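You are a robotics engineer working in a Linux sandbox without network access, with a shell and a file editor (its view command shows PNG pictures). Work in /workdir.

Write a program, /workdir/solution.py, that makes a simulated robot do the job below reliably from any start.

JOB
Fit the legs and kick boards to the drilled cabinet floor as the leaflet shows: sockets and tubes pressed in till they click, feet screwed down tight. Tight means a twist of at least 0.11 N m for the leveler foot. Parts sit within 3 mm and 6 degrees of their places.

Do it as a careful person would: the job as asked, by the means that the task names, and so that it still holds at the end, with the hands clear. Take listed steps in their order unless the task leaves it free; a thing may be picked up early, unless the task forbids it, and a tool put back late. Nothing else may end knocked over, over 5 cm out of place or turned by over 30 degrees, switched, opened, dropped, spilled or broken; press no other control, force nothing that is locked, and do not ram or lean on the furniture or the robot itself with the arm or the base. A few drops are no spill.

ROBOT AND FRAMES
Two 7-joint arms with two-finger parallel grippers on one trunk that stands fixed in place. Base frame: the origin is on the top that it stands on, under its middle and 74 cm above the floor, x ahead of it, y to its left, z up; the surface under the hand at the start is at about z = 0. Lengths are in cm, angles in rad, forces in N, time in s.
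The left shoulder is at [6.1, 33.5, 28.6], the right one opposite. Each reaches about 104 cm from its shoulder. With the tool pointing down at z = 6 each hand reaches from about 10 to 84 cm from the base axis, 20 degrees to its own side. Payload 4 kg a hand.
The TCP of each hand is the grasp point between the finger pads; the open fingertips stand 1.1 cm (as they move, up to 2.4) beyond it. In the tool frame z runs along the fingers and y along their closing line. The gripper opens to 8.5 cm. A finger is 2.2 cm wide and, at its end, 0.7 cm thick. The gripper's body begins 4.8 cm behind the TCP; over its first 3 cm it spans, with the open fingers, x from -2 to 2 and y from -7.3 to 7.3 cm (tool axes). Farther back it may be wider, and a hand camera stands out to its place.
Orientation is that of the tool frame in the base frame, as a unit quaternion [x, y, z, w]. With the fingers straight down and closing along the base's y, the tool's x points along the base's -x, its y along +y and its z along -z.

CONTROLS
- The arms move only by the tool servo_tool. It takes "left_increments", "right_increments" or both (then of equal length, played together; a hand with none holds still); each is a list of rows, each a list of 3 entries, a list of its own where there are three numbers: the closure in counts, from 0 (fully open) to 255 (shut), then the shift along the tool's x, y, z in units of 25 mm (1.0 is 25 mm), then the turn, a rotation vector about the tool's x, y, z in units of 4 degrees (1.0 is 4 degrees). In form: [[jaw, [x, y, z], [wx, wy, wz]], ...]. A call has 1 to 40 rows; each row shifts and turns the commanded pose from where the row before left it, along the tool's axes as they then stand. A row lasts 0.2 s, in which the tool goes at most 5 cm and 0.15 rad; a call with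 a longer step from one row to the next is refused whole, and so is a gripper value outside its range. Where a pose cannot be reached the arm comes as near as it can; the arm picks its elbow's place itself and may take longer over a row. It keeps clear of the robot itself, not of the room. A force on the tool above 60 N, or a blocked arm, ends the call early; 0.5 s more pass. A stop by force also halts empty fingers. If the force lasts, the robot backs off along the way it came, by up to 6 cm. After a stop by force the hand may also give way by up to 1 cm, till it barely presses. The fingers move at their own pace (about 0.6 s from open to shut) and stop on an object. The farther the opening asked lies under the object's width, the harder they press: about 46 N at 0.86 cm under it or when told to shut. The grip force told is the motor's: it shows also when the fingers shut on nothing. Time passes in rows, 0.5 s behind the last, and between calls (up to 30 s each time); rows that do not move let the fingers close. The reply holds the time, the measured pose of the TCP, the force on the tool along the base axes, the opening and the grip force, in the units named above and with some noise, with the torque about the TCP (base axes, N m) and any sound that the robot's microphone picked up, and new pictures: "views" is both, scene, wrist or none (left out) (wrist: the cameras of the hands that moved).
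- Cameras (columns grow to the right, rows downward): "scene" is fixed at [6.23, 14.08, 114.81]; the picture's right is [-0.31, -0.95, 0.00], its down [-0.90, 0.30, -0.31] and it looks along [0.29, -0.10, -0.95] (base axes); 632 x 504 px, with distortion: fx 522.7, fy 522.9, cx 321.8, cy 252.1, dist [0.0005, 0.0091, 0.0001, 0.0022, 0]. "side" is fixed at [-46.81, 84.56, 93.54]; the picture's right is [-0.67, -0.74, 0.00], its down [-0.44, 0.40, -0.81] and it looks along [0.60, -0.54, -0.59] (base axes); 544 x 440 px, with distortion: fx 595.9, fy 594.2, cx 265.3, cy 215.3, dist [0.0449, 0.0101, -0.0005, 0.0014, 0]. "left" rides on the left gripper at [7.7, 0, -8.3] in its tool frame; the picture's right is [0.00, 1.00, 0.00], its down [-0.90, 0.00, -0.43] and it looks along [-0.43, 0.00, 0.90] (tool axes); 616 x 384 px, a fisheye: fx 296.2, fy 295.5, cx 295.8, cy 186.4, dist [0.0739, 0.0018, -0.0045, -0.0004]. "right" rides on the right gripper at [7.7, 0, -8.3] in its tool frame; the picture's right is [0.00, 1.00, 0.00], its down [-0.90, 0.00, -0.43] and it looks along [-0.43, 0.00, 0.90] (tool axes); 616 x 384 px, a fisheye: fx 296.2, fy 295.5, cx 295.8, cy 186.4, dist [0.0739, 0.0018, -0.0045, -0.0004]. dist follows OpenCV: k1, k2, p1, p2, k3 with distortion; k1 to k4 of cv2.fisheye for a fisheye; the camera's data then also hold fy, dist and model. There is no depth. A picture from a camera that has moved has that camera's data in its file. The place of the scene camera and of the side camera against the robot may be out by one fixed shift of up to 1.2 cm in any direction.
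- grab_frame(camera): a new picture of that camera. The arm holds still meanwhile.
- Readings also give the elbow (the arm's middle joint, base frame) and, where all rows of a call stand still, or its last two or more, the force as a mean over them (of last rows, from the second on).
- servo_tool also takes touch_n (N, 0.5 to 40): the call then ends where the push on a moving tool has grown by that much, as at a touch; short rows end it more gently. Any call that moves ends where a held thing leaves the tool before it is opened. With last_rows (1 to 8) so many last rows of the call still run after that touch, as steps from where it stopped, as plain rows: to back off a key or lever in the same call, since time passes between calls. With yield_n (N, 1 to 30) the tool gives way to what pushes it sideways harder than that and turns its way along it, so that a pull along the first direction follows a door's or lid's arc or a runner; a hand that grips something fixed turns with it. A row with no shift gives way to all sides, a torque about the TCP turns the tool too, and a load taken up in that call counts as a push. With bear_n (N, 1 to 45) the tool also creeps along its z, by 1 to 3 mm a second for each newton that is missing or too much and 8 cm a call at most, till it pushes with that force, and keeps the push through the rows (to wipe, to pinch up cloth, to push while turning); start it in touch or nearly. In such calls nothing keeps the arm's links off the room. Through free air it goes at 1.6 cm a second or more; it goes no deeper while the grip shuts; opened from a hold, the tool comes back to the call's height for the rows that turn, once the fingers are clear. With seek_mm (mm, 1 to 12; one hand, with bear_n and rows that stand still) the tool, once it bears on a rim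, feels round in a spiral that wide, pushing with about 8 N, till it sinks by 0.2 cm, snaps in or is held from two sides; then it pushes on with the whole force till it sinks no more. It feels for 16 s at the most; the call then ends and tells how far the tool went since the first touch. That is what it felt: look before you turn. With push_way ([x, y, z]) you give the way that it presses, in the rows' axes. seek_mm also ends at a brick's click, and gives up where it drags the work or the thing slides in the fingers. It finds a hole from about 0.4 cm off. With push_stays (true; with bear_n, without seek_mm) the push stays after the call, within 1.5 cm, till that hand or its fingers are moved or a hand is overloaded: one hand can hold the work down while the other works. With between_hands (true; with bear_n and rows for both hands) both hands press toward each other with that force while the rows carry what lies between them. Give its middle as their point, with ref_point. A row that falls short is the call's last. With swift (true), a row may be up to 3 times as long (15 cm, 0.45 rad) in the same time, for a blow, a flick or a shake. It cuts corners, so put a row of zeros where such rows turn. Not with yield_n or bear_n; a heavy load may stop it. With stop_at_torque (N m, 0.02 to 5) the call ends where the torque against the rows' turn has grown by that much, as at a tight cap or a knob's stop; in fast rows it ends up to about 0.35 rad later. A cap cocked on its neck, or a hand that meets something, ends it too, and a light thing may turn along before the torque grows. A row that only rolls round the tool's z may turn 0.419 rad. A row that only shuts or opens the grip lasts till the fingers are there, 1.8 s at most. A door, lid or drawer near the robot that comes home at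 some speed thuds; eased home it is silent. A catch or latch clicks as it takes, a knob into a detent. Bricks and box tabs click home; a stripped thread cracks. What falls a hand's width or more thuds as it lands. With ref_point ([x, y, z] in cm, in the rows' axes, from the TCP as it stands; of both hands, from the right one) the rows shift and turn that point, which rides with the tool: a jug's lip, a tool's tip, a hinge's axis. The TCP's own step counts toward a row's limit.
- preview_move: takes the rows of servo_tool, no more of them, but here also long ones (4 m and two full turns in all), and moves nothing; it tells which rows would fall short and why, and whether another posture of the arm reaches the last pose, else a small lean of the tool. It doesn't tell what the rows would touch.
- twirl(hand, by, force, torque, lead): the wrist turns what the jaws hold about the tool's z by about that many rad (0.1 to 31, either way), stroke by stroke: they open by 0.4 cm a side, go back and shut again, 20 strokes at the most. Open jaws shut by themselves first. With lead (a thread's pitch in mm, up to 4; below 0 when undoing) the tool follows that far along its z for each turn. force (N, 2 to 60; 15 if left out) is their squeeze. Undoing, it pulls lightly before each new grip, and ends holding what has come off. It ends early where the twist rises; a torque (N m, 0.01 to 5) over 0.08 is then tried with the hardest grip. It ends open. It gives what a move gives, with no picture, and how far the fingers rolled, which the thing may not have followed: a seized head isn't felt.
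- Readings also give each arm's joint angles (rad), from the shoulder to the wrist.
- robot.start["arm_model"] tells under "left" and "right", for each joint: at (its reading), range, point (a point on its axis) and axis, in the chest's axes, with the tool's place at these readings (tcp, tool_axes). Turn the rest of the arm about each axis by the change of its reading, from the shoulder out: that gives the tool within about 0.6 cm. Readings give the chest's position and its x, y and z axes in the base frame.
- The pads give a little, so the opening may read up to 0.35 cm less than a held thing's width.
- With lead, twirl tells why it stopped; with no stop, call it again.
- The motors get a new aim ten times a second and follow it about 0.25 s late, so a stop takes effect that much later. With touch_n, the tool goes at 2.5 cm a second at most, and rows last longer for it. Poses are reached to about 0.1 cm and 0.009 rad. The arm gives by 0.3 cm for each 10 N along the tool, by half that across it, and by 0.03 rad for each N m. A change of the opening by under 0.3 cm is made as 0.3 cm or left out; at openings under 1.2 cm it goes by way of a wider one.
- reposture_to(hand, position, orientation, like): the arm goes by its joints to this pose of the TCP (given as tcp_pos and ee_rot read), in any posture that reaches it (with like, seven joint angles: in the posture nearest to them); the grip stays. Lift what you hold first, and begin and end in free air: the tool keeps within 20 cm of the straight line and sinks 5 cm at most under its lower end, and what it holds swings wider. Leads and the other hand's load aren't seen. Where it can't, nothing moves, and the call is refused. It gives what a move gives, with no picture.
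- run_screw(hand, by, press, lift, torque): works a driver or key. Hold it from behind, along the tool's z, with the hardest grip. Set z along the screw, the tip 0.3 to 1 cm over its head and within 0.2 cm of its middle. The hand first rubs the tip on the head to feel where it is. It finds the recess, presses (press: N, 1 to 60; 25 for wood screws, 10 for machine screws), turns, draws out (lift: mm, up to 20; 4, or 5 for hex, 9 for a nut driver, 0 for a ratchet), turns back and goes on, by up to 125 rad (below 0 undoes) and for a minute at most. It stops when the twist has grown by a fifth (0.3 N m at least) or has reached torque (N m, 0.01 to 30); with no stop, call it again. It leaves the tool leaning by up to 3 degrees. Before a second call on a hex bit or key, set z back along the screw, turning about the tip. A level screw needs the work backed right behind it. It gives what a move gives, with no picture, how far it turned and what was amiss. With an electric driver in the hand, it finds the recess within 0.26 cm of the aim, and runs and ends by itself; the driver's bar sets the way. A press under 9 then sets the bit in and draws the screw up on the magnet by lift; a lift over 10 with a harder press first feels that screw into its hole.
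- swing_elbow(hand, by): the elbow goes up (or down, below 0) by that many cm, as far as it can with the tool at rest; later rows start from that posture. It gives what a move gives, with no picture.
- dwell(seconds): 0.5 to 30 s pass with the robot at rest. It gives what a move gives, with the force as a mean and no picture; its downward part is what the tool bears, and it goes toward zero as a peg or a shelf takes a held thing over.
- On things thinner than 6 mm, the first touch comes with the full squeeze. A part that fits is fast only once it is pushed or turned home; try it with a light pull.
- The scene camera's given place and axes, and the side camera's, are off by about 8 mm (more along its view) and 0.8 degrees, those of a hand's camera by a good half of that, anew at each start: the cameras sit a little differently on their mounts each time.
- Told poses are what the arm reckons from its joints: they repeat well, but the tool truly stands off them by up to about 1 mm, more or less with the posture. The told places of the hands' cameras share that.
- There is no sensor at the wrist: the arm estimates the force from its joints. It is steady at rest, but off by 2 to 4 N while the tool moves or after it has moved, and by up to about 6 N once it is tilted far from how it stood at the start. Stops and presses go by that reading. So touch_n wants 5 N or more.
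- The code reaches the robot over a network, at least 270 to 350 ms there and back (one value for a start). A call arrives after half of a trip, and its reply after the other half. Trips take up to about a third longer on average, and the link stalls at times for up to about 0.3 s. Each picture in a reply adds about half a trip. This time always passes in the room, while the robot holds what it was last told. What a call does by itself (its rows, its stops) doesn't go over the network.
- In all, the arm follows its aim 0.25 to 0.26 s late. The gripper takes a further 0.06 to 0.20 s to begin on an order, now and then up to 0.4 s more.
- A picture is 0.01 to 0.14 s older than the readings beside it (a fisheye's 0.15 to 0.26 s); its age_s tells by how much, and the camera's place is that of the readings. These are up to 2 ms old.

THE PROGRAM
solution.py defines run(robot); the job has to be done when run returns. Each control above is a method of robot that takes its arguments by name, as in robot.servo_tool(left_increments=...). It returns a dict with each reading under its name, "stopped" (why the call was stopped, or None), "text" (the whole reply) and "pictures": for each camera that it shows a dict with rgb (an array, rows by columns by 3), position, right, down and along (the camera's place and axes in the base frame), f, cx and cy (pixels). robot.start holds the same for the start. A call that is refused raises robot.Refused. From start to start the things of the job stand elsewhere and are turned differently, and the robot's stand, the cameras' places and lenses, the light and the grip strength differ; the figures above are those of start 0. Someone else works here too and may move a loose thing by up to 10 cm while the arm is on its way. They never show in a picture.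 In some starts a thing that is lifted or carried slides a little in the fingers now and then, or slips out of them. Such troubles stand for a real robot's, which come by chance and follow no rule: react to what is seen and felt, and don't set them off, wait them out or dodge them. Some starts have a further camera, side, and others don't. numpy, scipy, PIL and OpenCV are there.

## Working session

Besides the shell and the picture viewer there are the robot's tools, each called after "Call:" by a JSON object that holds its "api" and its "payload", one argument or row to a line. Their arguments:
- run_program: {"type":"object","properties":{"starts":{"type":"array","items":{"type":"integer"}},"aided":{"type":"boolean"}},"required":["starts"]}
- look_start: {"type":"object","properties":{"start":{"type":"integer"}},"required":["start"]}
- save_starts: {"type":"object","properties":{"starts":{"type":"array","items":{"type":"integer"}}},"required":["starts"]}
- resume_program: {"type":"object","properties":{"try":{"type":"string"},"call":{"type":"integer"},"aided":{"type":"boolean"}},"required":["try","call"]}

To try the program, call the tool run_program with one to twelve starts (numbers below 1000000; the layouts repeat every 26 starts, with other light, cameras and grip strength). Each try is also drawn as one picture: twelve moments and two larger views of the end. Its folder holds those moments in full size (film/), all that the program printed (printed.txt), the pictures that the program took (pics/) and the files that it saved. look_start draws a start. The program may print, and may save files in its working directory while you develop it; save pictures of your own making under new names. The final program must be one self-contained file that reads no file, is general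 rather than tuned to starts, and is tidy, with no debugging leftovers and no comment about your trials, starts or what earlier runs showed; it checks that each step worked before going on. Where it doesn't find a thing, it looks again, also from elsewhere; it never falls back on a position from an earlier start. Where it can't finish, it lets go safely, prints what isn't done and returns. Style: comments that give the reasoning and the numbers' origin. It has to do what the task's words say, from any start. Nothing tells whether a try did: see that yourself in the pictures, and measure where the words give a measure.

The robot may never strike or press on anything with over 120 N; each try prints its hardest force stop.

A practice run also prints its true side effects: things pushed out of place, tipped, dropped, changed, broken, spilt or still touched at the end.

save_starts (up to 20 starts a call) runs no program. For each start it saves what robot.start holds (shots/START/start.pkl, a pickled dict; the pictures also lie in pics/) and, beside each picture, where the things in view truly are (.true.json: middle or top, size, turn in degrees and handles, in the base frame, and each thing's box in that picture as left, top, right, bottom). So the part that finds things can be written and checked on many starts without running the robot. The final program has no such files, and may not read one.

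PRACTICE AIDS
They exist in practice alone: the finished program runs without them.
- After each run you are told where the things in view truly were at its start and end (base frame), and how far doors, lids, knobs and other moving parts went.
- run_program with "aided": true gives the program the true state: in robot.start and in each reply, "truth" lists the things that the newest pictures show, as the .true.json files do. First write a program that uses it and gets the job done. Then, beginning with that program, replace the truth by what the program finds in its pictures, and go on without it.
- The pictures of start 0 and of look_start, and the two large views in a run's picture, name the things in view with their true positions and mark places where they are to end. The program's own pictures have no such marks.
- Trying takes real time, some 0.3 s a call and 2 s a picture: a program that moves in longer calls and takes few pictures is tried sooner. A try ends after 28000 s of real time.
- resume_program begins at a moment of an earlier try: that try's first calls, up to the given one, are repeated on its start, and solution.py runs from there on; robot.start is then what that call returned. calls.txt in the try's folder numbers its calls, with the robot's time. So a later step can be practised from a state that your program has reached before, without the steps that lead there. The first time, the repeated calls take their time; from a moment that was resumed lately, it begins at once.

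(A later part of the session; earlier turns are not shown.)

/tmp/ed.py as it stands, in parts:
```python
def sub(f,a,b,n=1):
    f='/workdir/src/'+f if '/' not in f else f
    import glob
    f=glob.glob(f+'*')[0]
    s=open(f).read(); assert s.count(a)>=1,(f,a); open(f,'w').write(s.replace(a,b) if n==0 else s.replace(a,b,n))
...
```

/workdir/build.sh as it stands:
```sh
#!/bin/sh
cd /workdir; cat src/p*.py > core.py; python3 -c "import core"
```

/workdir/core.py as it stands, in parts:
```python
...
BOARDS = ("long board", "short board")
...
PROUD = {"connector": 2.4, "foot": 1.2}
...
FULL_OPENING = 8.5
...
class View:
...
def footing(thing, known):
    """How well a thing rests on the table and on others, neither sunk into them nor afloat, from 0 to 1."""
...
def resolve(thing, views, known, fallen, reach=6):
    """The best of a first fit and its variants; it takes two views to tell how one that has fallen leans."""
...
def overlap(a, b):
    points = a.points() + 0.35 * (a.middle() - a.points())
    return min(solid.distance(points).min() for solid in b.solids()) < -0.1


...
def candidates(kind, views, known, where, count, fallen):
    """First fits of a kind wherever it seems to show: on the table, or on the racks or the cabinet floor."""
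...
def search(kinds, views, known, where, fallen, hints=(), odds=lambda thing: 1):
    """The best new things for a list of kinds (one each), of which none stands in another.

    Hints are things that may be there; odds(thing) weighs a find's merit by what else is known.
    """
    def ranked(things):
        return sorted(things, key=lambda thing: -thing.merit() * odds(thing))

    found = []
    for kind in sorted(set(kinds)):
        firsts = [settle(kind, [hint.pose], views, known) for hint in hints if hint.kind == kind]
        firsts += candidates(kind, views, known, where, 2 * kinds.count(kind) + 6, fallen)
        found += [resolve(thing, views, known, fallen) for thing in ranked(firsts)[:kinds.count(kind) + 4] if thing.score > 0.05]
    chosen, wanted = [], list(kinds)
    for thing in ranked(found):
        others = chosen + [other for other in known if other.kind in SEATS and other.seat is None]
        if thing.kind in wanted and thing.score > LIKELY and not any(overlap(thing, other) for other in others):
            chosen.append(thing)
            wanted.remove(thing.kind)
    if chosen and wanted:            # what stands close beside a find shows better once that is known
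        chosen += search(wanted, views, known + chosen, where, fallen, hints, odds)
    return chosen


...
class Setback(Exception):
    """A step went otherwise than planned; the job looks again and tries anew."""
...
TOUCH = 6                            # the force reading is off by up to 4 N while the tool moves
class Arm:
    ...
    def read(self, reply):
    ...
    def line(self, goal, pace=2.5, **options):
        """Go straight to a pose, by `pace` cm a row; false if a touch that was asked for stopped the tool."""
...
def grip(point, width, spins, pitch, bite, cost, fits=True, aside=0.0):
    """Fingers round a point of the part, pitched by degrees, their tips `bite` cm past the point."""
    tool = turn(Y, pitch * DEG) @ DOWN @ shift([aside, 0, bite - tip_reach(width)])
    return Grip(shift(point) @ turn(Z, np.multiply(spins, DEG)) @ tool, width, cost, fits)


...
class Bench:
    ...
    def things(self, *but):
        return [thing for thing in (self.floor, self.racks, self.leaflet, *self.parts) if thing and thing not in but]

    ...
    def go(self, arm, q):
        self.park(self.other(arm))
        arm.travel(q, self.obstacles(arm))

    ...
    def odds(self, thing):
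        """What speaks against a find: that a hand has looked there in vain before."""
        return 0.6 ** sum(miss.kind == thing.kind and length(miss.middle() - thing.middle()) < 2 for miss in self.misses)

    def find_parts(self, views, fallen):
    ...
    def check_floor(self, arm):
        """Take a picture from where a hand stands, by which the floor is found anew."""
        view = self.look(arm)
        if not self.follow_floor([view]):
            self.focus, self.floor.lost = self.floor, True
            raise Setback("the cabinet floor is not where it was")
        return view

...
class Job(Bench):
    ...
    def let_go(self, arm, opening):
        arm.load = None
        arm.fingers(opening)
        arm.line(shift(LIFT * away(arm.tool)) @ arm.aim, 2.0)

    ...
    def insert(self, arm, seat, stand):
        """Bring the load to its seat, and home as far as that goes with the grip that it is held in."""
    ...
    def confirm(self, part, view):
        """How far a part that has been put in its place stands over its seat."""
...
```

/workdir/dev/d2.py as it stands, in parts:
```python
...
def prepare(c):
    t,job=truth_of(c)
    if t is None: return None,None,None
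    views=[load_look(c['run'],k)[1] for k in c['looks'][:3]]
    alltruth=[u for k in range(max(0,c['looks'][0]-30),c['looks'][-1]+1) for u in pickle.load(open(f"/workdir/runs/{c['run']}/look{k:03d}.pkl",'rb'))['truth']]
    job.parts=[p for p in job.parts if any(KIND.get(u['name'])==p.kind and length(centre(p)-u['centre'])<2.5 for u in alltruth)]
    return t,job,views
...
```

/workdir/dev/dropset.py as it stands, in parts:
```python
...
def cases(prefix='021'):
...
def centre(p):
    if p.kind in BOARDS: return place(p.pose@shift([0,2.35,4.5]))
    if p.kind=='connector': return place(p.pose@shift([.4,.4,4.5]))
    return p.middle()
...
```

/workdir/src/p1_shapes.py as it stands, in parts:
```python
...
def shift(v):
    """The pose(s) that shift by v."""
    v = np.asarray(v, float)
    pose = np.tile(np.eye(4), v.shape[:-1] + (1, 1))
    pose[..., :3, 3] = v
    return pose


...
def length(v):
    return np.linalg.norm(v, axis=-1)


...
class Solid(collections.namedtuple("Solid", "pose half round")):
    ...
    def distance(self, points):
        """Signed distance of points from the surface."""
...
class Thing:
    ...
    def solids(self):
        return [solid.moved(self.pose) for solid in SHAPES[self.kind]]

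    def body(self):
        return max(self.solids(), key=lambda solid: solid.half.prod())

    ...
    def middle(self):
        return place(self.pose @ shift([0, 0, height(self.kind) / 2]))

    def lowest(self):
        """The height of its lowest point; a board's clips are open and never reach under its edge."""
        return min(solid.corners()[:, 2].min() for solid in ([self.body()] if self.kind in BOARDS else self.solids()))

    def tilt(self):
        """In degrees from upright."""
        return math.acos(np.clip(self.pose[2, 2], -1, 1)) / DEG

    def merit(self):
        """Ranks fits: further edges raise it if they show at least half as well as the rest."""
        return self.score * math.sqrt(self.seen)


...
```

```bash
cd /workdir && cat src/p7*
```

```text
# ======================================================================== the job

# The leaflet's fifth step has both the short board and the connector. The board goes first: its clips
# then have only the tubes to find, and the connector slides down over the two boards' ends.
ORDER = ("socket", "tube", "long board", "short board", "connector", "foot")
CLICKING = ("socket", "tube")
# A twist of 0.1 N m leaves a foot 12 degrees short of the end of its thread and 0.22 brings it there;
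# much more only turns the loose floor on the table.
SNUG, TIGHT = 0.1, 0.25


class Job(Bench):
    """The leaflet's steps."""

    steps = 0                        # how many have gone into fitting the present part

    def run(self):
        try:
            self.survey()
            self.assemble()
            if not self.inspect():
                self.assemble()
        except Setback as trouble:
            print(f"Giving up: {trouble}.")
        self.finish()

    def missing(self, kind):
        return len(SEATS[kind]) - sum(part.home for part in self.fitted(kind))

    def assemble(self):
        """Fit one kind after another, looking again after each setback, till a part takes too many steps."""
        counts, troubled = collections.Counter(), False
        while kind := next(filter(self.missing, ORDER), None):
            self.steps = counts[kind, self.missing(kind)] = counts[kind, self.missing(kind)] + 1
            if self.steps > 16:
                raise Setback(f"a {kind} cannot be fitted")
            try:
                if troubled:
                    self.recover()
                troubled = False
                self.step(kind)
            except Setback as trouble:
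                print(f"Setback: {trouble}.")
                troubled = True

    def step(self, kind):
        """Do the next thing toward fitting a kind."""
        for arm in self.arms:
            if arm.load:
                return self.carry_on(arm, kind)
        for part in self.fitted(kind):
            if not part.home:
                return self.secure(part)
        for tube in self.loose("tube"):
            if kind == "tube":
                self.check_ends(tube)
        plan = kind == "long board" and self.make_way() or self.choose(kind)
        tool = self.come_for(plan)
        if tool is None:
            return None
        if plan.put is None:
            return self.shove(plan, tool)
        self.pick_up(plan, tool)
        if plan.goal.seat is None:
            return self.set_down(plan.arm, plan.goal, plan.put)
        return self.insert(plan.arm, plan.goal.seat, plan.put)

    def inspect(self):
        """Look at the finished work; true if all that can be seen of it shows in its place."""
        views = self.look_over(place(self.floor.pose) + 6 * Z, 36)
        if not self.follow_floor(views):
            raise Setback("the finished work is not to be seen")
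        for part in self.fitted():
            if part.kind not in CLICKING:
                over = self.over_seat(part, views)
                part.home = over is not None and over < 0.3 and self.askew(part) < 4 * DEG
        return all(part.home for part in self.parts)

    def finish(self):
        """Put down what is still held, take the hands clear, and tell what is not done."""
        for arm in self.arms:
            for action in (self.back_off, self.put_away, self.park):
                try:
                    action(arm)
                except Setback as trouble:
                    print(f"In clearing up: {trouble}.")
        left = [f"{self.missing(kind)} x {kind}" for kind in ORDER if self.missing(kind)]
        print(f"Not fitted: {', '.join(left)}." if left else "All parts are fitted.")

    # ---------------------------------------------------------------- planning

    def spots(self, part):
        """Places to set a part down: the floor's middle, and then bare table in good reach."""
        cells = CELLS[::6, ::6].reshape(-1, 2)
        points = np.c_[cells, np.ones(len(cells))]
        solids = solids_of(self.things(part)) + self.blocks + POST + COLUMNS["left"] + COLUMNS["right"]
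        room = np.min([solid.distance(points) for solid in solids], 0)
        # With the fingers down, a hand reaches from 28 to 70 cm from its shoulder's axis.
        out = np.array([length(cells - arm.chain.points[0, :2]) for arm in self.arms])
        reach = np.minimum(np.minimum(out - 30, 66 - out), 5).clip(-10)
        worth = np.minimum(room, 10) + reach.max(0) + 0.3 * reach.min(0) - length(points - part.middle()) / 20
        worth[(self.inland(cells) < 8) | (room < 5) | (cells[:, 0] < 8)] = -np.inf
        spots = [place(self.floor.pose @ shift([0, 0, FLOOR_TOP]))]
        while len(spots) < 7 and np.isfinite(worth.max()):
            spots.append(points[worth.argmax()] * [1, 1, 0])
            worth[length(points - spots[-1]) < 12] = -np.inf
        return spots

    def planner(self, gone=(), come=()):
        """A planner for the bench as it is, or as it will be when some things have gone and others come."""
        return Planner(self.arms, lambda arm, part: self.obstacles(arm, part, *gone, parked=True) + solids_of(come))

    def choose(self, kind):
        """A plan that fits a part of a kind; else one that sets it down handier, shoves it or clears round it."""
        planner, parts, seats = self.planner(), self.loose(kind), self.seats(kind)
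        if not parts:
            raise Setback(f"a {kind} is not to be seen")
        plan = planner.direct(parts, seats)
        for part in parts:
            plan = plan or planner.staged(part, seats, self.spots(part))
        if not plan and kind == "connector" and parts[0].tilt() > 45:    # lying, either end may pass for its top
            parts[0].pose = parts[0].pose @ END_OVER[kind]
            planner = self.planner()
            plan = planner.direct(parts, seats) or planner.staged(parts[0], seats, self.spots(parts[0]))
        for part in parts:
            plan = plan or planner.shoved(part, self.inland)
        for part in parts:
            plan = plan or self.clear_round(part)
        if not plan:                 # it may not be there, or not as it seems
            for part in parts:
                self.focus, part.lost = part, True
                self.misses.append(part)
            raise Setback(f"no hand gets at a {kind}")
        return planner.smoothed(plan) if plan.put else plan

    def clear_round(self, part):
        """A plan that sets a part's neighbour aside: one that alone bars the way to it, else the nearest."""
        def distance(other):
            return part.body().distance(other.points()).min()

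        def bars(other):
            planner = self.planner([other])
            return planner.best(part, part, [part], False) or planner.shoved(part, self.inland)

        loose = [other for kind in ORDER for other in self.loose(kind) if other is not part]
        near = sorted((other for other in loose if distance(other) < 15), key=distance)
        plans = (self.planner().staged(other, self.seats(other.kind), self.spots(other)[1:])
                 for other in itertools.chain(filter(bars, near), near))
        return next(filter(None, plans), None)

    def make_way(self):
        """A plan that sets aside a part which no hand would get at once the boards stand, if there is one."""
        now = self.planner()
        later = self.planner([board for kind in BOARDS for board in self.loose(kind)],
                             [seat for kind in BOARDS for seat in self.seats(kind)])
        for part in self.loose("connector") + self.loose("foot"):
            seats, spots = self.seats(part.kind), self.spots(part)
            if not later.direct([part], seats) and not later.staged(part, seats, spots):
                plan = now.staged(part, seats, spots[1:], later)
                if plan:
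                    return now.smoothed(plan)
        return None

    # ---------------------------------------------------------------- handling loose parts

    def go_over(self, arm, stand, by):
        """Travel to that far over a stand."""
        q = stand.q
        for share in (0.25, 0.5, 0.75, 1):
            q = arm.chain.follow(q, shift(share * by * away(stand.tool)) @ stand.tool, 4)
        self.go(arm, q)

    def descend(self, arm, tool):
        """Bring the hand down to a pose, feeling for anything in its way."""
        arm.exactly(shift(3.5 * away(tool)) @ tool)
        arm.line(tool, 0.5, touch_n=TOUCH + 2)
        if apart(arm.tool, tool)[0] > 0.3:
            raise Setback(f"the hand has met something on its way to a {self.focus.kind}")

    def let_go(self, arm, opening):
        arm.load = None
        arm.fingers(opening)
        arm.line(shift(LIFT * away(arm.tool)) @ arm.aim, 2.0)

    def come_for(self, plan):
        """Bring the hand over a loose part and look at it from close by.

        Gives the planned tool pose for the part as it now shows, or None if that calls for a new plan.
        """
        arm, part, before = plan.arm, plan.part, plan.part.pose
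        self.focus = part
        part.tried.append(plan.pick.tool)
        arm.fingers(plan.pick.opening or LOOK_OPENING)
        self.go_over(arm, plan.pick, LIFT)
        self.expect(part, [self.look(arm)])
        # A round part's spin about its own axis means nothing.
        tool = (swung(before, part.pose, part.kind) if part.kind in ROUND else part.pose @ inv(before)) @ plan.pick.tool
        distance, angle = apart(tool, plan.pick.tool)
        if distance > 1.0 or angle > 10 * DEG:
            part.tried.pop()
            return None
        return tool

    def pick_up(self, plan, tool):
        arm, part = plan.arm, plan.part
        self.descend(arm, tool)
        arm.fingers(0)
        if abs(arm.width - plan.grip.width) > 0.22:      # good grips read within 0.1 cm
            raise Setback(f"the fingers have not got a {part.kind} as they should")
        # Closing, the fingers bring the part to their middle and square with their pads.
        arm.load, arm.hold = part, centred(inv(arm.tool) @ part.pose, inv(tool) @ part.pose)
        part.offered = 0
        arm.rise(LIFT)

    def shove(self, plan, tool):
        """Slide a part over the table with shut fingertips, which come down about 0.9 cm behind it."""
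        arm, part = plan.arm, plan.part
        way = (plan.goal.middle() - part.middle()) * [1, 1, 0]
        arm.fingers(0)
        self.descend(arm, tool)
        arm.line(shift(way + 0.9 * unit(way)) @ tool, 0.5, touch_n=TOUCH + 4)
        part.pose = shift(place(arm.tool) - place(tool) - 0.9 * unit(way)) @ part.pose
        arm.line(shift(-0.6 * unit(way)) @ arm.aim)
        self.let_go(arm, 0)
        self.review(part.middle())

    def refit_load(self, arm, view):
        """See how the load sits in the fingers: as it was taken, unless it has clearly slid. False if in doubt.

        Left free, the fit trades depth and pitch against each other by 0.2 cm and 3 degrees, so the freer
        fits have handicaps. A load that is rightly known scores 0.46 or more.
        """
        part, cover, found = arm.load, self.cover(arm.load), []
        for slide, pitch, reach, handicap in ((0.05, 0.012, 8, 0), (0.5, 0.012, 12, 0.1), (1.0, 0.012, 25, 0.1),
                                              (0.5, 0.1, 12, 0.2)):
            trial = Thing(part.kind, part.pose)
            trial.score = fit(trial, [view], cover, [0.1 + slide, 0.08, slide, 0.01, pitch, 0.01], arm.tool, reach)
            if length(trial.middle() - part.middle()) < 0.9:
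                found.append((trial.score - handicap, trial))
        best = max(found, key=lambda find: find[0], default=(0, Thing(part.kind, part.pose)))[1]
        part.score, part.pose, arm.hold = best.score, best.pose, inv(arm.tool) @ best.pose
        return part.score > 0.45

    def tool_for(self, arm, goal):
        """The tool pose that has the load at a goal."""
        if arm.load.kind in ROUND:
            return swung(arm.load.pose, goal, arm.load.kind) @ arm.tool
        return goal @ inv(arm.hold)

    def probe(self, arm, tool, start, end):
        """Feel downward from `start` over a tool pose to `end` over it; gives how far over it the tool stops."""
        arm.exactly(shift(start * Z) @ tool)
        arm.line(shift(end * Z) @ tool, 0.15, touch_n=TOUCH)
        return arm.tool[2, 3] - tool[2, 3]

    def set_down(self, arm, goal, stand):
        """Lower the load till it touches and let go; if that is not where it should, it has to be found anew."""
        part = self.focus = arm.load
        self.go_over(arm, stand, 4)
        known = self.refit_load(arm, self.look(arm))
        tool = self.tool_for(arm, goal.pose)
        if arm.line(shift(Z) @ tool, 0.5, touch_n=TOUCH + 4):
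            arm.line(shift(-1.5 * Z) @ tool, 0.15, touch_n=TOUCH)
        part.lost = not known or abs(arm.tool[2, 3] - tool[2, 3]) > 0.5
        self.let_go(arm, stand.opening if known else FULL_OPENING)
        if part.lost:
            raise Setback(f"a {part.kind} has been set down by feel")

    # ---------------------------------------------------------------- fitting

    def target(self, kind, seat, view):
        """Where a part is to go, by a picture of the place: the connector where the boards truly meet."""
        pose = self.floor.pose @ seat
        if kind == "connector":
            boards = [board for board in self.fitted() if board.kind in BOARDS]
            for board in boards:
                fit(board, [view], self.cover(board), [0.1, 0.1, 0.02, 0.003, 0, 0.01], reach=4)
            normals = np.array([board.pose[:2, 1] for board in boards])
            pose[:2, 3] = np.linalg.solve(normals, (normals * [place(board.pose)[:2] for board in boards]).sum(1))
            for board in boards:     # a channel has 0.1 cm of play each way, of which a board's end may take some
                along = carry(inv(board.pose), [place(pose)])[0, 0]
                gap = abs(along) - SHAPES[board.kind][0].half[0] - 0.9
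                pose[:3, 3] += board.pose[:3, 0] * np.sign(along) * max(0.1 - gap, 0) / 2
        return pose

    def enter(self, arm, seat):
        """Bring the load into the mouth of its seat; gives the tool pose that has it home.

        Where it lands on the rim, it is lifted, looked at again and tried a little to one side after
        another: dragged over the rim, a long part would turn between the fingers.
        """
        kind, entry = arm.load.kind, ENTRY[arm.load.kind]
        depth = 0.4 if kind in ROUND else 1.5        # a board that has only one clip on a tube gives by 1 cm
        ring, limit = turn(Z, np.array([0, 2, 4, 1, 3, 5]) * math.pi / 3)[:, :3, 0], entry - depth
        for i, aside in enumerate((0 * Z, 0 * Z, *(0.13 * ring), *(0.27 * ring))):
            view = self.check_floor(arm)
            if not self.refit_load(arm, view) and self.steps < 6:     # in the end a try is better than none
                arm.load.offered = 2
                raise Setback(f"a {kind} does not show in the fingers as it was taken")
            tool = shift(aside) @ self.tool_for(arm, self.target(kind, seat, view))
            if kind == "foot" and i == 0:
                # Its stem sinks only 0.3 cm, so the rim's height is felt first, off to the side of a
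                # finger, where the touch cannot tilt the foot.
                limit = self.probe(arm, tool @ shift(1.2 * Y), entry + 0.5, entry - 0.5) - 0.15
                arm.rise(0.7)
            over = self.probe(arm, tool, entry + 0.5, entry - depth - 0.6)
            if over < limit:
                return tool
            arm.rise(entry + 0.7 - over)
        raise Setback(f"a {kind} does not go in")

    def insert(self, arm, seat, stand):
        """Bring the load to its seat, and home as far as that goes with the grip that it is held in."""
        part = self.focus = arm.load
        proud, clicks = PROUD.get(part.kind, 0), arm.clicks
        part.offered += 1
        self.go_over(arm, stand, ENTRY[part.kind] - proud + 2)
        tool = self.enter(arm, seat)
        if not arm.stopped:
            arm.line(shift((proud - 0.4 * (part.kind != "connector")) * Z) @ tool, 0.4, touch_n=TOUCH + 2)
        if part.kind in CLICKING:
            part.home = self.click_in(arm, clicks)
        elif arm.tool[2, 3] - tool[2, 3] > proud + 0.3:
            arm.bear(12, 8)
        part.seat, part.pose = seat, shift(proud * (part.kind == "foot") * Z) @ self.floor.pose @ seat
        part.bore = 0.0
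        self.let_go(arm, stand.opening)
        view = self.check_floor(arm)
        if not part.home:
            part.home = self.confirm(part, view) < 0.15 and part.kind in BOARDS

    def click_in(self, arm, clicks):
        """Push down harder and harder, up to the 45 N that a push fit may take; true once a click is heard."""
        for force in (35, 45):
            if arm.clicks == clicks:
                arm.bear(force, 5)
        return arm.clicks > clicks

    def confirm(self, part, view):
        """How far a part that has been put in its place stands over its seat."""
        over = self.over_seat(part, [view])
        if over is None:
            part.lost = True
            raise Setback(f"a {part.kind} has not stayed in its place")
        if part.kind == "tube":
            self.read_ends(part, view)
            if part.tilt() > 90:
                part.seat = None
                raise Setback("a tube stands in its socket upside down")
        return over

    def askew(self, part):
        """By what angle a fitted part is turned out of its seat."""
        return 0 if part.kind in ROUND else abs(heading(inv(self.floor.pose @ part.seat) @ part.pose))

    def reach_for(self, part, ways, plays):
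        """Bring the handier hand over a fitted part, for one of the grips; gives the arm and its tool pose there."""
        self.focus = part
        stands = [(found.cost + way.cost, found, arm) for way in ways for arm in self.arms
                  if (found := stand(arm, way, part, self.obstacles(arm, part, parked=True), plays))]
        if not stands:
            raise Setback(f"no hand gets at a {part.kind}")
        _, found, arm = min(stands, key=lambda option: option[0])
        arm.fingers(max(found.opening, LOOK_OPENING))
        self.go_over(arm, found, LIFT)
        before = part.middle()
        self.confirm(part, self.check_floor(arm))
        if arm.opening != found.opening:
            arm.fingers(found.opening)
        return arm, shift(part.middle() - before) @ found.tool

    def secure(self, part):
        """Bring a part that is in its place home for good."""
        if part.kind == "foot":
            self.screw(part)
        elif part.kind == "connector":
            self.close_up(part)
        else:
            self.press(part)
        part.home = True

    def press(self, part):
        """Push a part down with the fingertips, which also feel how high it stands."""
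        top, opening = height(part.kind), 2.4 * (part.kind == "socket")      # one tip on each side of its bore
        ways = [grip([0, 0, top + 1], opening, AROUND[::2], pitch, 0, abs(pitch) / 20) for pitch in (0, -25, 25)]
        arm, tool = self.reach_for(part, ways, (0,))
        clicks = arm.clicks
        self.probe(arm, tool, 1.0, -4.0)
        if part.kind not in CLICKING:
            arm.bear(20, 8)
        elif not self.click_in(arm, clicks):         # the force reading may flatter: 1.5 cm of give are 50 N
            down = inv(arm.aim) @ shift(-0.15 * Z) @ arm.aim
            with contextlib.suppress(Setback):
                arm.rows([down] * 10 + [inv(down)] * 10)
        part.home = arm.clicks > clicks and part.kind in CLICKING
        tips, seat = pad_balls(arm.width), self.floor.pose @ part.seat
        over = (carry(arm.tool, tips[:, :3])[:, 2] - tips[:, 3]).min() - seat[2, 3] - top
        arm.rise(LIFT)
        if over > 0.25 and not part.home:
            raise Setback(f"a {part.kind} does not go down")
        part.pose = seat

    def close_up(self, connector):
        """Slide both boards home in the connector's channels, which squares it.

        Each mm between a board's end and the core lets the connector turn by 2.5 degrees more.
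        """
        if connector.pose[2, 3] - (self.floor.pose @ connector.seat)[2, 3] > 0.15:
            self.press(connector)
        for board in self.fitted(BOARDS[0]) + self.fitted(BOARDS[1]):
            arm, tool = self.reach_for(board, [way for way in grips(board.kind) if way.cost < 2], PUT_PLAYS)
            opening = arm.opening
            self.descend(arm, tool)
            arm.fingers(0)
            arm.line(shift(0.45 * unit(place(connector.pose) - place(board.pose))) @ arm.aim, 0.1, touch_n=TOUCH + 6)
            self.let_go(arm, opening)

    def screw(self, foot):
        """Screw down a foot that lies on its tube, with the tool on its axis and the fingertips over the boards."""
        arm, tool = self.reach_for(foot, [grip([0, 0, 2.7], 4.8, AROUND, 0, 0.65, 0)], PUT_PLAYS)
        self.descend(arm, tool)
        # Run down gently, since the end of the thread comes at speed, and only then pull tight. A call
        # lasts a minute at most; the thread's three turns are 19 rad.
        left, torque, tight = 23.0, SNUG, False
        while left > 0.5 and not tight:
            risen = arm.twirl(left, torque)
            left -= max(abs(arm.rolled), 0.5)
            tight, torque = risen and torque == TIGHT, TIGHT if risen else SNUG
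        arm.rise(LIFT)
        foot.pose = self.floor.pose @ foot.seat
        if self.confirm(foot, self.check_floor(arm)) > 0.25 or not tight:
            raise Setback("a foot is not screwed down")

    # ---------------------------------------------------------------- after a setback

    def back_off(self, arm):
        """Free a hand of what it pinches without carrying it, and take it up."""
        with contextlib.suppress(Setback):
            if not arm.load and arm.opening == 0 and arm.width > 0.6:
                arm.fingers(min(arm.width + 1, FULL_OPENING))
            if arm.tool[2, 3] < 30:
                arm.line(shift(LIFT * (Z if arm.load else away(arm.tool))) @ arm.tool, 2.0)

    def recover(self):
        """Get the hands clear, then see how things stand; a load is not swung about for that without need."""
        for arm in self.arms:
            self.back_off(arm)
        self.parts = [part for part in self.parts if not part.lost]
        if self.floor.lost or not any(arm.load for arm in self.arms):
            self.review(self.focus.middle() + self.arms[0].dice.uniform(-3, 3, 3))

    def carry_on(self, arm, kind):
        """Bring a part that is still in the fingers to a seat once more, if it is due, or else put it away."""
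        part, way, planner = arm.load, held(arm), self.planner()
        found = [(put.cost, put, goal.seat) for goal in self.seats(kind)
                 if part.kind == kind and part.offered < 2 and (put := planner.stand(arm, way, goal, part, PUT_PLAYS))]
        if not found:
            return self.put_away(arm)
        _, put, seat = min(found, key=lambda option: option[0])
        return self.insert(arm, seat, put)

    def put_away(self, arm):
        """Set the load, if any, down anywhere that the hand can as it holds it."""
        if not arm.load:
            return None
        part, way, planner, hand = arm.load, held(arm), self.planner(), arm.hand_balls()
        # For choice it is to lie still; else it is let go as it hangs, just over the table.
        lowest = min((carry(arm.tool, hand[:, :3])[:, 2] - hand[:, 3]).min() - 0.5, part.lowest())
        rests = [resting(part.kind, tilt) for tilt in RESTS[part.kind]]
        rests.append(shift(-part.middle() * [1, 1, 0] - lowest * Z) @ part.pose)
        for rest, spot in itertools.product(rests, self.spots(part)[1:]):
            for pose in spun(shift(spot) @ rest, part.kind, 8):
                goal = Thing(part.kind, pose)
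                if planner.fits(goal, part) and (put := planner.stand(arm, way, goal, part, PUT_PLAYS)):
                    return self.set_down(arm, goal, put)
        raise Setback(f"there is no place to set a {part.kind} down")


def swung(before, after, kind):
    """The least motion that brings a round part's axis and middle from one pose to another."""
    axis = np.cross(before[:3, 2], after[:3, 2])
    swing = turn(unit(axis), math.atan2(length(axis), before[:3, 2] @ after[:3, 2]))
    return shift(Thing(kind, after).middle()) @ swing @ shift(-Thing(kind, before).middle())


def centred(measured, planned):
    """A part's pose in the tool frame: along the pads as measured, across them as planned."""
    change = measured @ inv(planned)
    pitch = Rotation.from_matrix(change[:3, :3]).as_rotvec()[1]
    return shift(place(change) * [1, 0, 1]) @ turn(Y, pitch) @ planned


def run(robot):
    Job(robot).run()
```

```bash
cd /workdir && cat dev.py res.sh sm.sh && cat dev/d2.py dev/dropset.py && cat dev/smoke.py
```

```text
# development harness: logs every call, keeps checkpoints and picture states
import sys; sys.path.insert(0,'/workdir')
import core, pickle, traceback, re, time
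from core import *
np.set_printoptions(precision=2,suppress=True,linewidth=200)
KIND={'drilled cabinet floor':'floor','long kick board':'long board','short kick board':'short board','corner connector':'connector','leveler socket':'socket','leveler tube':'tube','leveler foot':'foot'}
LOG=open('log.txt','w'); S=dict(n=0,t=0,truth=[],job=None,looks=[],depth=0)
def log(*a): print('  '*S['depth']+' '.join(str(x) for x in a),file=LOG,flush=True)
def rv(p): return Rotation.from_matrix(p[:3,:3]).as_rotvec()/DEG
class Proxy:
    def __init__(s,r): s.r=r; s.start=r.start; s.Refused=r.Refused
    def __getattr__(s,name):
        def f(**k):
            try: r=getattr(s.r,name)(**k)
            except s.Refused as e: log('REFUSED',name,e); raise
            S['n']+=1; S['t']=r.get('t',S['t']); S['last']=(name,k,r)
            if re.search('slip|slid|left the|drop|thud',r.get('text','')): log('TEXT',name,[l[:200] for l in r['text'].split('\n') if re.search('slip|slid|left the|drop|thud',l)])
            if name=='twirl': log('TWIRL',r.get('fingers rolled'),k['torque'],[l for l in r['text'].split('\n') if re.match('fingers|strokes|stopped|heard',l)],[(t['centre'],t['yaw'],t['tilt']) for t in r.get('truth',[]) if t['name']=='leveler foot' and t['centre'][2]>9])
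            if 'truth' in r and r['truth']: S['truth']=r['truth']
            return r
        return f
def vs(t):
    c=t.middle()
    if t.kind in BOARDS: c=place(t.pose@shift([0,2.35,4.5]))
    if t.kind=='connector': c=place(t.pose@shift([.4,.4,4.5]))
    T=[u for u in S['truth'] if KIND.get(u['name'])==t.kind]
    s='%s %s tilt %.1f sc %.2f'%(t.kind,c,math.acos(np.clip(t.pose[2,2],-1,1))/DEG,t.score)
    if T:
        u=min(T,key=lambda u:length(c-u['centre'])); s+=' ERR %s ttilt %s'%(c-u['centre'],u.get('tilt'))
        if t.kind not in ROUND: s+=' dyaw %.1f'%((heading(t.pose)/DEG-u['yaw']+180)%360-180)
    return s
def wrap(cls,name,before=None,after=None,quiet=False):
    if not hasattr(cls,name): return
    f=getattr(cls,name)
    def g(self,*a,**k):
        x=before(self,*a,**k) if before else None
        if not quiet: log('>',name,*[getattr(v,'side',getattr(v,'kind',v if isinstance(v,(str,int,float)) else '')) for v in a]); S['depth']+=1
        try:
            r=f(self,*a,**k)
            if after: after(self,r,x,*a,**k)
            return r
        except Setback as e:
            if not getattr(e,'seen',0): log('!! SETBACK',e); e.seen=1
            raise
        finally:
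            if not quiet: S['depth']-=1
    setattr(cls,name,g)
def called(arm,r,x,control,aim,**k):
    rows=k.get(arm.side+'_increments',[]); d=inv(arm.tool)@aim
    o={a:b for a,b in k.items() if a not in(arm.side+'_increments','hand','position','orientation','like','push_way')}
    extra=[l for l in S['last'][2]['text'].split('\n') if re.search('heard|slip|reach|felt|went|sank|stopp|twist|left the',l) and 'increments' not in l]
    log('#%d %.0fs %s %s%s %s'%(S['n'],S['t'],arm.side[0].upper(),control[:5],len(rows) or '',o or ''),'at',place(arm.tool),'off',place(aim)-place(arm.tool),'F',np.array(S['last'][2][arm.side+'_contact_force']).round(1),'w',arm.width,'q',arm.q.round(1) if control[0]=='r' or control=='twirl' else '',(arm.stopped or '').replace('the force on the tool changed by as much as was asked','TOUCH')[:90],' | '.join(extra)[:300])
wrap(Arm,'call',after=called,quiet=True)
def looked(job,v,x,arm):
    log('#%d look %d'%(S['n'],len(S['looks'])),arm.side)
    cv2.imwrite('look%03d.png'%len(S['looks']),v.rgb[...,::-1].astype(np.uint8))
    S['looks'].append(dict(n=S['n'],side=arm.side,picture={k:w for k,w in S['last'][2]['pictures'][arm.side].items() if k!='rgb'},truth=S['truth'],state=state(job)))
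    pickle.dump(S['looks'][-1],open('look%03d.pkl'%(len(S['looks'])-1),'wb'))
def state(job):
    r=job.robot; job.robot=None
    for a in job.arms: a.robot=None
    b=pickle.dumps(job); job.robot=r
    for a in job.arms: a.robot=r
    return b
def restore(b,robot=None):
    job=pickle.loads(b); job.robot=robot
    for a in job.arms: a.robot=robot
    import devlib; return devlib.patch(job)
wrap(Job,'look',after=looked,quiet=True)
def checkpoint(job,*a):
    open('state%04d.pkl'%S['n'],'wb').write(state(job)); log('== checkpoint',S['n'],*a,'t',S['t'],'cpu %.0f'%time.process_time())
wrap(Job,'step',before=checkpoint)
wrap(Job,'survey',after=lambda j,r,x:[log(vs(t)) for t in j.things()])
wrap(Job,'choose',after=lambda j,p,x,*a:log('plan',p.arm.side,'cost %.1f grip %.1f'%(p.cost,p.grip.cost),p.part.middle(),'->',p.goal.middle(),'seat' if p.goal.seat is not None else 'STAGE' if p.put else 'SHOVE','tilt %.0f'%p.goal.tilt(),'z',p.pick.tool[:3,2],(p.put or p.pick).tool[:3,2],'open',p.pick.opening,(p.put or p.pick).opening))
wrap(Job,'make_way',after=lambda j,p,x,*a:log('way',p and (p.arm.side,p.part.kind,p.part.middle(),p.goal.middle())))
wrap(Job,'refit_part',after=lambda j,r,x,p,*a:log('part',vs(p),'moved',p.middle()-x),before=lambda j,p,*a:p.middle(),quiet=True)
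wrap(Job,'refit_load',after=lambda j,r,x,a,*b:log('load',vs(a.load),'change',place(a.hold@inv(x)),rv(a.hold@inv(x)).round(1)),before=lambda j,a,*b:a.hold,quiet=True)
wrap(Job,'follow_floor',after=lambda j,r,x,*b:log('floor',r,vs(j.floor),'change',place(j.floor.pose)-place(x),rv(j.floor.pose@inv(x))),before=lambda j,*b:j.floor.pose,quiet=True)
wrap(Job,'read_ends',after=lambda j,r,x,t,v:abs(t.bore-x)>1e-6 and log('ends %.2f -> %.2f'%(x,t.bore),t.middle(),t.pose[:3,2]),before=lambda j,t,v:t.bore,quiet=True)
wrap(Job,'review',after=lambda j,r,x,*a:[log(vs(t)) for t in j.things() if t.seat is None and t.kind in SEATS])
wrap(Job,'target',after=lambda j,r,x,k,seat,v:log('target',place(inv(j.floor.pose)@r),*[vs(b) for b in j.fitted() if b.kind in BOARDS]) if k=='connector' else 0,quiet=True)
wrap(Job,'over_seat',after=lambda j,r,x,p,*a:log('over',r if r is None else '%.2f'%r,'askew %.1f'%(j.askew(p)/DEG),vs(p)),quiet=True)
for n in ('put_away','press','inspect','carry_on','come_for','pick_up','shove','close_up','check_ends','insert','set_down','screw','recover','finish'): wrap(Job,n)
wrap(Job,'study',after=lambda j,r,x,p:log('studied',len(r),'kept' if p in j.parts else 'REJECTED',vs(p),'first: '+x),before=lambda j,p:vs(p))
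def let_fall(job,arm):
    log('DROP',arm.load.kind,'from',arm.load.middle())
    arm.opening=min(arm.width+2.5,8.5); load,arm.load=arm.load,None
    arm.rows([np.eye(4)]*3); arm.load=load; arm.fingers(0)
def drops(kinds,then=True):
    def go(job):
        job.survey(); dice=np.random.default_rng(int(abs(job.arms[0].robot.start['left_tcp_pos'][0])*100))
        for kind in kinds:
            checkpoint(job,'drop',kind)
            try:
                P=job.planner(); parts=job.loose(kind); plans=[p for p in (P.best(u,u,[u],False) for u in parts) if p]
                if not plans: log('NO PICK',kind); continue
                plan=plans[dice.integers(len(plans))]; tool=job.come_for(plan)
                if tool is None: continue
                job.pick_up(plan,tool); arm=plan.arm
                if dice.random()<.6:
                    way=(place(job.floor.pose)+dice.uniform(-15,15,3)-place(arm.tool))*[1,1,0]*dice.uniform(.3,1)
                    q=arm.postures(np.array([shift(way+2*Z)@arm.tool]),job.obstacles(arm))
                    if np.isfinite(q[1][0]) and arm.hand_gaps(np.array([shift(way+2*Z)@arm.tool]),arm.hand_balls(),job.obstacles(arm))[0]>2 and gaps((arm.load.points()+way+2*Z)[None],0,job.obstacles(arm))[0]>2: job.go(arm,q[0][0])
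                let_fall(job,arm)
            except Setback as e:
                try: job.recover()
                except Setback as e: pass
        if then: 
            try: job.assemble()
            except Setback as e: print('gave up',e)
        job.finish()
    return go
def main(robot,resume=None,then=None):
    p=Proxy(robot)
    try:
        if resume:
            folder,n=resume; S['n']=n
            job=restore(open('/workdir/runs/%s/state%04d.pkl'%(folder,n),'rb').read(),p)
            (then or Job.assemble)(job)
        else:
            job=Job(p); (then or Job.run)(job)
    except Exception:
        log(traceback.format_exc()); print(traceback.format_exc()[-600:])
    print('t',S['t'],'calls',S['n'],'cpu %.0f'%time.process_time())
#!/bin/sh
# res.sh folder n : make solution.py resume from a checkpoint
cat > /workdir/solution.py <<EOF
import sys; sys.path.insert(0,'/workdir')
import dev, core
def run(robot): dev.main(robot$( [ -n "$1" ] && echo ", resume=('$1', $2)"))
EOF
#!/bin/sh
# sm.sh RUNPREFIX : setbacks and special plans of each start
for d in runs/$1*; do echo "-- $d: $(tail -2 $d/printed.txt | tr '\n' ' ' | cut -c1-150)"; grep -n "SETBACK\|STAGE\|SHOVE\|way (\|Traceback\|> press\|REFUSED" $d/log.txt | sed -e 's/  */ /g' -e 's/\[ /[/g' -e 's/ \]/]/g' -e 's/ z \[.*//' | cut -c1-${2:-130} | head -${3:-14}; done
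# offline: fallen finder on the drop dataset
import sys,os; os.environ['OMP_NUM_THREADS']='1'; sys.path.insert(0,'/workdir/dev')
from dropset import *
import time, multiprocessing as mp
cv2.setNumThreads(1)
def prepare(c):
    t,job=truth_of(c)
    if t is None: return None,None,None
    views=[load_look(c['run'],k)[1] for k in c['looks'][:3]]
    alltruth=[u for k in range(max(0,c['looks'][0]-30),c['looks'][-1]+1) for u in pickle.load(open(f"/workdir/runs/{c['run']}/look{k:03d}.pkl",'rb'))['truth']]
    job.parts=[p for p in job.parts if any(KIND.get(u['name'])==p.kind and length(centre(p)-u['centre'])<2.5 for u in alltruth)]
    return t,job,views
def err(p,t):
    dt=abs(p.tilt()-t['tilt'])
    if p.kind in('tube','connector'): dt=min(dt,abs(180-p.tilt()-t['tilt']))
    return length(centre(p)-t['centre']),dt
def one(i):
    c=C[i]; t0=time.process_time(); t,job,views=prepare(c); kind=c['kind']
    if t is None: return i,'no truth',0,0,0
    seats=job.seats; n=len(job.loose(kind)); job.seats=lambda k:(seats(k)*9)[:len(job.loose(k))+(k==kind)]
    found=job.find_parts(views,True); out='%s t%d z%.1f: '%(kind,t['tilt'],t['centre'][2])
    if not found: return i,out+'NONE',0,0,time.process_time()-t0
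    p=found[0]; d,dt=err(p,t); out+='first d %.1f tilt %.0f sc %.2f'%(d,p.tilt(),p.score); good=d<.5 and dt<8; sc=p.score
    S=[s for s in c['studies'] if length(s[1]-t['centre'])<4]
    if S and d<4:
        job.refit_part(p,[load_look(c['run'],k)[1] for k in S[0][2]],True); d,dt=err(p,t); good=d<.5 and dt<8; sc=p.score
        out+=' | study d %.1f tilt %.0f sc %.2f'%(d,p.tilt(),p.score)
    return i,out,good,sc,time.process_time()-t0
if __name__=='__main__':
    pre=[a for a in sys.argv[1:] if a[0]=='0' and len(a)>2] or ['021']; C=[c for p in pre for c in cases(p)]
    which=[int(a) for a in sys.argv[1:] if a not in pre] or range(len(C))
    with mp.Pool(2) as P: R=P.map(one,which,1)
    for i,out,good,sc,t in R:
        if not good or sc<.45 or len(R)<15: print(i,'ok ' if good else 'BAD',out)
    print(sum(r[2] for r in R),'of',len(R),'cpu mean %.1f max %.1f'%(np.mean([r[4] for r in R]),max(r[4] for r in R)))
# the drop dataset: one case per DROP: state at the first look of the review, views, truth of the dropped part
import sys,re; sys.path.insert(0,'/workdir')
from devlib import *
def cases(prefix='021'):
    out=[]
    for d in sorted(glob.glob('/workdir/runs/'+prefix+'*')):
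        cur=None
        for l in open(d+'/log.txt'):
            m=re.search(r'DROP ([a-z ]+) from \[(.*?)\]',l) or re.search(r'SETBACK a ([a-z ]+) has slipped()',l)
            if m and not(cur and not cur['looks']): cur=dict(run=d.split('/')[-1],kind=m.group(1),looks=[],studies=[]); out.append(cur)
            if 'checkpoint' in l or '> finish' in l: cur=None
            m=re.search(r'look (\d+)',l)
            if m and cur: cur['looks'].append(int(m.group(1)))
            m=re.search(r'studied (\d) \w+ ([a-z ]+) \[(.*?)\]',l)
            if m and cur: cur['studies'].append((m.group(2),np.array(m.group(3).split(),float),cur['looks'][-int(m.group(1)):]))
    return [c for c in out if c['looks']]
def centre(p):
    if p.kind in BOARDS: return place(p.pose@shift([0,2.35,4.5]))
    if p.kind=='connector': return place(p.pose@shift([.4,.4,4.5]))
    return p.middle()
def truth_of(c):
    """the true entry of the dropped part: the one of its kind that moved most from before the drop"""
    d='/workdir/runs/'+c['run']; seen=[]
    job=patch(pickle.loads(pickle.load(open(f"{d}/look{c['looks'][0]:03d}.pkl",'rb'))['state']))
    for k in c['looks']:
        seen+=[t for t in pickle.load(open(f'{d}/look{k:03d}.pkl','rb'))['truth'] if KIND.get(t['name'])==c['kind']]
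    known=[centre(p) for p in job.parts if p.kind==c['kind']]
    seen=[t for t in seen if all(length(k-t['centre'])>2.5 for k in known)]
    return min(seen,key=lambda t:length((job.focus.middle()-t['centre'])[:2])) if seen else None, job
if __name__=='__main__':
    for i,c in enumerate(cases(*sys.argv[1:])):
        t,job=truth_of(c)
        print(i,c['run'][9:],c['looks'][0],len(c['looks']),c['kind'][:4],t and '%.0f z%.1f t%d'%(length((job.focus.middle()-t['centre'])[:2]),t['centre'][2],t['tilt']),end=' | ')
# offline smoke test: a kinematic robot that shows the saved survey pictures nearest to its camera
import sys; sys.path.insert(0,'/workdir')
import os; os.makedirs('/tmp/smoke',exist_ok=True); os.chdir('/tmp/smoke')
from devlib import *
import builtins, ast
src=open('/workdir/core.py').read(); tree=ast.parse(src)
names={n.id for n in ast.walk(tree) if isinstance(n,ast.Name) and isinstance(n.ctx,ast.Store)}|{a.arg for n in ast.walk(tree) if isinstance(n,ast.arguments) for a in n.args+n.kwonlyargs+[x for x in (n.vararg,n.kwarg) if x]}|{n.name for n in ast.walk(tree) if isinstance(n,ast.ExceptHandler)}|{n.name for n in ast.walk(tree) if isinstance(n,ast.FunctionDef)}|set(vars(core))|set(dir(builtins))
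print('undefined',{n.id for n in ast.walk(tree) if isinstance(n,ast.Name)}-names)
attrs={n.attr for n in ast.walk(tree) if isinstance(n,ast.Attribute) and isinstance(n.value,ast.Name) and n.value.id in('self','arm','part','planner')}
known={n.attr for n in ast.walk(tree) if isinstance(n,ast.Attribute) and isinstance(n.ctx,ast.Store)}|{a for c in (Job,Arm,Thing,Planner,View,Chain,Solid) for a in dir(c)}
print('unknown attrs',attrs-known)
used={n.id for n in ast.walk(tree) if isinstance(n,ast.Name) and isinstance(n.ctx,ast.Load)}|{n.attr for n in ast.walk(tree) if isinstance(n,ast.Attribute)}
print('unused',[n.name for n in ast.walk(tree) if isinstance(n,ast.FunctionDef) and n.name not in used and not n.name.startswith('__')],'long lines',sum(len(l)>120 for l in src.split('\n')))
job,views,tr=offline(int(sys.argv[1]) if sys.argv[1:] else 0)
job.find_floor(views); job.find_furniture(views); job.find_parts(views,False); print(len(job.parts))
job.look_from=lambda arms,cams:[views[len(cams)%len(views)]]
for a in job.arms: a.fingers=lambda o:None
gone=[job.loose(k)[0] for k in ORDER]; job.parts=[p for p in job.parts if p not in gone]; job.focus=gone[0]
job.look_over=lambda *a:(Bench.look_over(job,*a),list(views))[1]
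job.review(gone[0].middle()); print([(p.kind,round(p.score,2)) for p in job.parts[-6:]],len(job.parts))
```

```bash
cd /workdir && cat dev/ed.py && python3 - <<'EOF'
exec(open('/workdir/dev/ed.py').read())
sub('p6','''        """What speaks against a find: that a hand has looked there in vain before."""
        return 0.6 ** sum(miss.kind == thing.kind and length(miss.middle() - thing.middle()) < 2 for miss in self.misses)
''','''        """What speaks against a find: a hand has looked there in vain, or it is far from where the part was lost."""
        far = length((self.focus.middle() - thing.middle())[:2]) if self.focus and self.focus.kind == thing.kind else 0
        vain = sum(miss.kind == thing.kind and length(miss.middle() - thing.middle()) < 2 for miss in self.misses)
        return 0.6 ** vain * np.interp(far, (20, 40), (1, 0.6))

    def miss(self, part):
        """Note that a part is not where it seemed, or not as it seemed."""
        self.focus, part.lost = part, True
        self.misses.append(part)
''')
sub('p6','''            self.misses.append(part)
            part.lost = True
            raise Setback(f"a {part.kind} is not where it was")''','''            self.miss(part)
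            raise Setback(f"a {part.kind} is not where it was")''')
sub('p7','''                self.focus, part.lost = part, True
                self.misses.append(part)
''','''                self.miss(part)
''')
sub('p7','''        if abs(arm.width - plan.grip.width) > 0.22:      # good grips read within 0.1 cm
''','''        if arm.width < 0.6:
            self.miss(part)
        if abs(arm.width - plan.grip.width) > 0.22:      # good grips read within 0.1 cm
''')
sub('p7','''        if self.confirm(foot, self.check_floor(arm)) > 0.25 or not tight:
''','''        over = self.confirm(foot, self.check_floor(arm))
        if over > PROUD["foot"] - 0.2:       # its thread has not taken: it lies cocked and is to be put in anew
            foot.seat = None
        if over > 0.25 or not tight:
''')
sub('p7','''for action in (self.back_off, self.put_away, self.park):''','''for action in (self.back_off, self.put_away, self.unload, self.park):''')
sub('p7','''        raise Setback(f"there is no place to set a {part.kind} down")
''','''        return self.unload(arm)

    def unload(self, arm):
        """As a last resort, lower the load, if any, straight down till it touches, and let go."""
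        if part := arm.load:
            arm.line(shift(-(part.lowest() + 1) * Z) @ arm.tool, 0.5, touch_n=TOUCH)
            self.focus, part.lost = part, True
            self.let_go(arm, min(arm.width + 2, FULL_OPENING))
            raise Setback(f"a {part.kind} has been let down where it was")
''')
sub('p3','''        found += [resolve(thing, views, known, fallen) for thing in ranked(firsts)[:kinds.count(kind) + 4] if thing.score > 0.05]
''','''        best = ranked(firsts)[:kinds.count(kind) + (8 if fallen else 4)]
        found += [resolve(thing, views, known, fallen) for thing in best if thing.score > 0.05]
''')
sub('p3','''    points = a.points() + 0.35 * (a.middle() - a.points())
    return min(solid.distance(points).min() for solid in b.solids()) < -0.1
''','''    """Whether one part would stand in another, by more than fits can be off."""
    points = a.points() + 0.35 * (a.middle() - a.points())
    if a.kind in BOARDS:             # things can lie between its clips
        points = points[a.body().distance(points) < 0]
    return min(solid.distance(points).min() for solid in b.solids()) < -0.1
''')
EOF
./build.sh; python3 dev/d2.py 3 9 19 37 63
```

```text
def sub(f,a,b,n=1):
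    f='/workdir/src/'+f if '/' not in f else f
    import glob
    f=glob.glob(f+'*')[0]
    s=open(f).read(); assert s.count(a)>=1,(f,a); open(f,'w').write(s.replace(a,b) if n==0 else s.replace(a,b,n))
def span(f,a,b,new):
    import glob
    f=glob.glob('/workdir/src/'+f+'*')[0]
    s=open(f).read(); i=s.index(a); j=s.index(b,i) if b else len(s); open(f,'w').write(s[:i]+new+s[j:])
3 BAD connector t90 z3.1: first d 0.7 tilt 89 sc 0.38
9 ok  socket t0 z3.9: first d 0.1 tilt 0 sc 0.46 | study d 0.0 tilt 1 sc 0.34
19 BAD long board t38 z4.3: NONE
37 ok  tube t17 z4.7: first d 0.0 tilt 17 sc 0.54
63 BAD socket t29 z3.9: first d 3.5 tilt 28 sc 0.56 | study d 3.6 tilt 29 sc 0.62
2 of 5 cpu mean 11.7 max 17.1
```

```bash
cd /workdir && cat > /tmp/k.py <<'EOF'
import sys; sys.path.insert(0,'/workdir/dev')
import d2; from d2 import *
C=cases('021'); c=C[19]; t,job,views=prepare(c); print(t['centre'],t['yaw'],t['tilt'])
known=job.things()
F=sorted(candidates('long board',views,known,True,8,True),key=lambda t:-t.merit())[:5]
for f in F:
    r=resolve(f,views,known,True)
    print(centre(f).round(1),round(f.tilt()),round(f.score,2),'->',centre(r).round(1),round(r.tilt()),round(r.score,2),'foot',round(footing(r,known),2),[(o.kind,centre(o).round(1)) for o in known if o.kind in SEATS and overlap(r,o)])
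EOF
python3 /tmp/k.py
```

```text
[39.2, -17.3, 4.3] 176.0 38
[ 39.2 -17.3   4.4] 36 0.28 -> [ 39.3 -17.3   4.3] 37 0.34 foot 1.0 [('foot', array([ 33.5, -15.1,   3.6]))]
[ 35.2 -13.7   6.3] 0 0.07 -> [ 35.5 -14.    7.5] 41 0.12 foot 1.0 [('foot', array([ 33.5, -15.1,   3.6]))]
[ 46.9 -17.2   4.7] 90 0.08 -> [ 46.9 -17.2   4.7] 90 0.08 foot 1.0 [('tube', array([ 36.6, -19.2,   3.2])), ('socket', array([ 44.9, -19.1,   4. ]))]
[ 33.4 -16.3   4.4] 36 0.08 -> [ 33.  -16.9   4.3] 37 0.19 foot 1.0 [('foot', array([ 33.5, -15.1,   3.6]))]
[ 32.9 -16.6   4.8] 90 0.04 -> [ 33.5 -16.9   5. ] 87 0.09 foot 1.0 [('tube', array([ 36.6, -19.2,   3.2])), ('socket', array([ 44.9, -19.1,   4. ])), ('foot', array([ 33.5, -15.1,   3.6]))]
```

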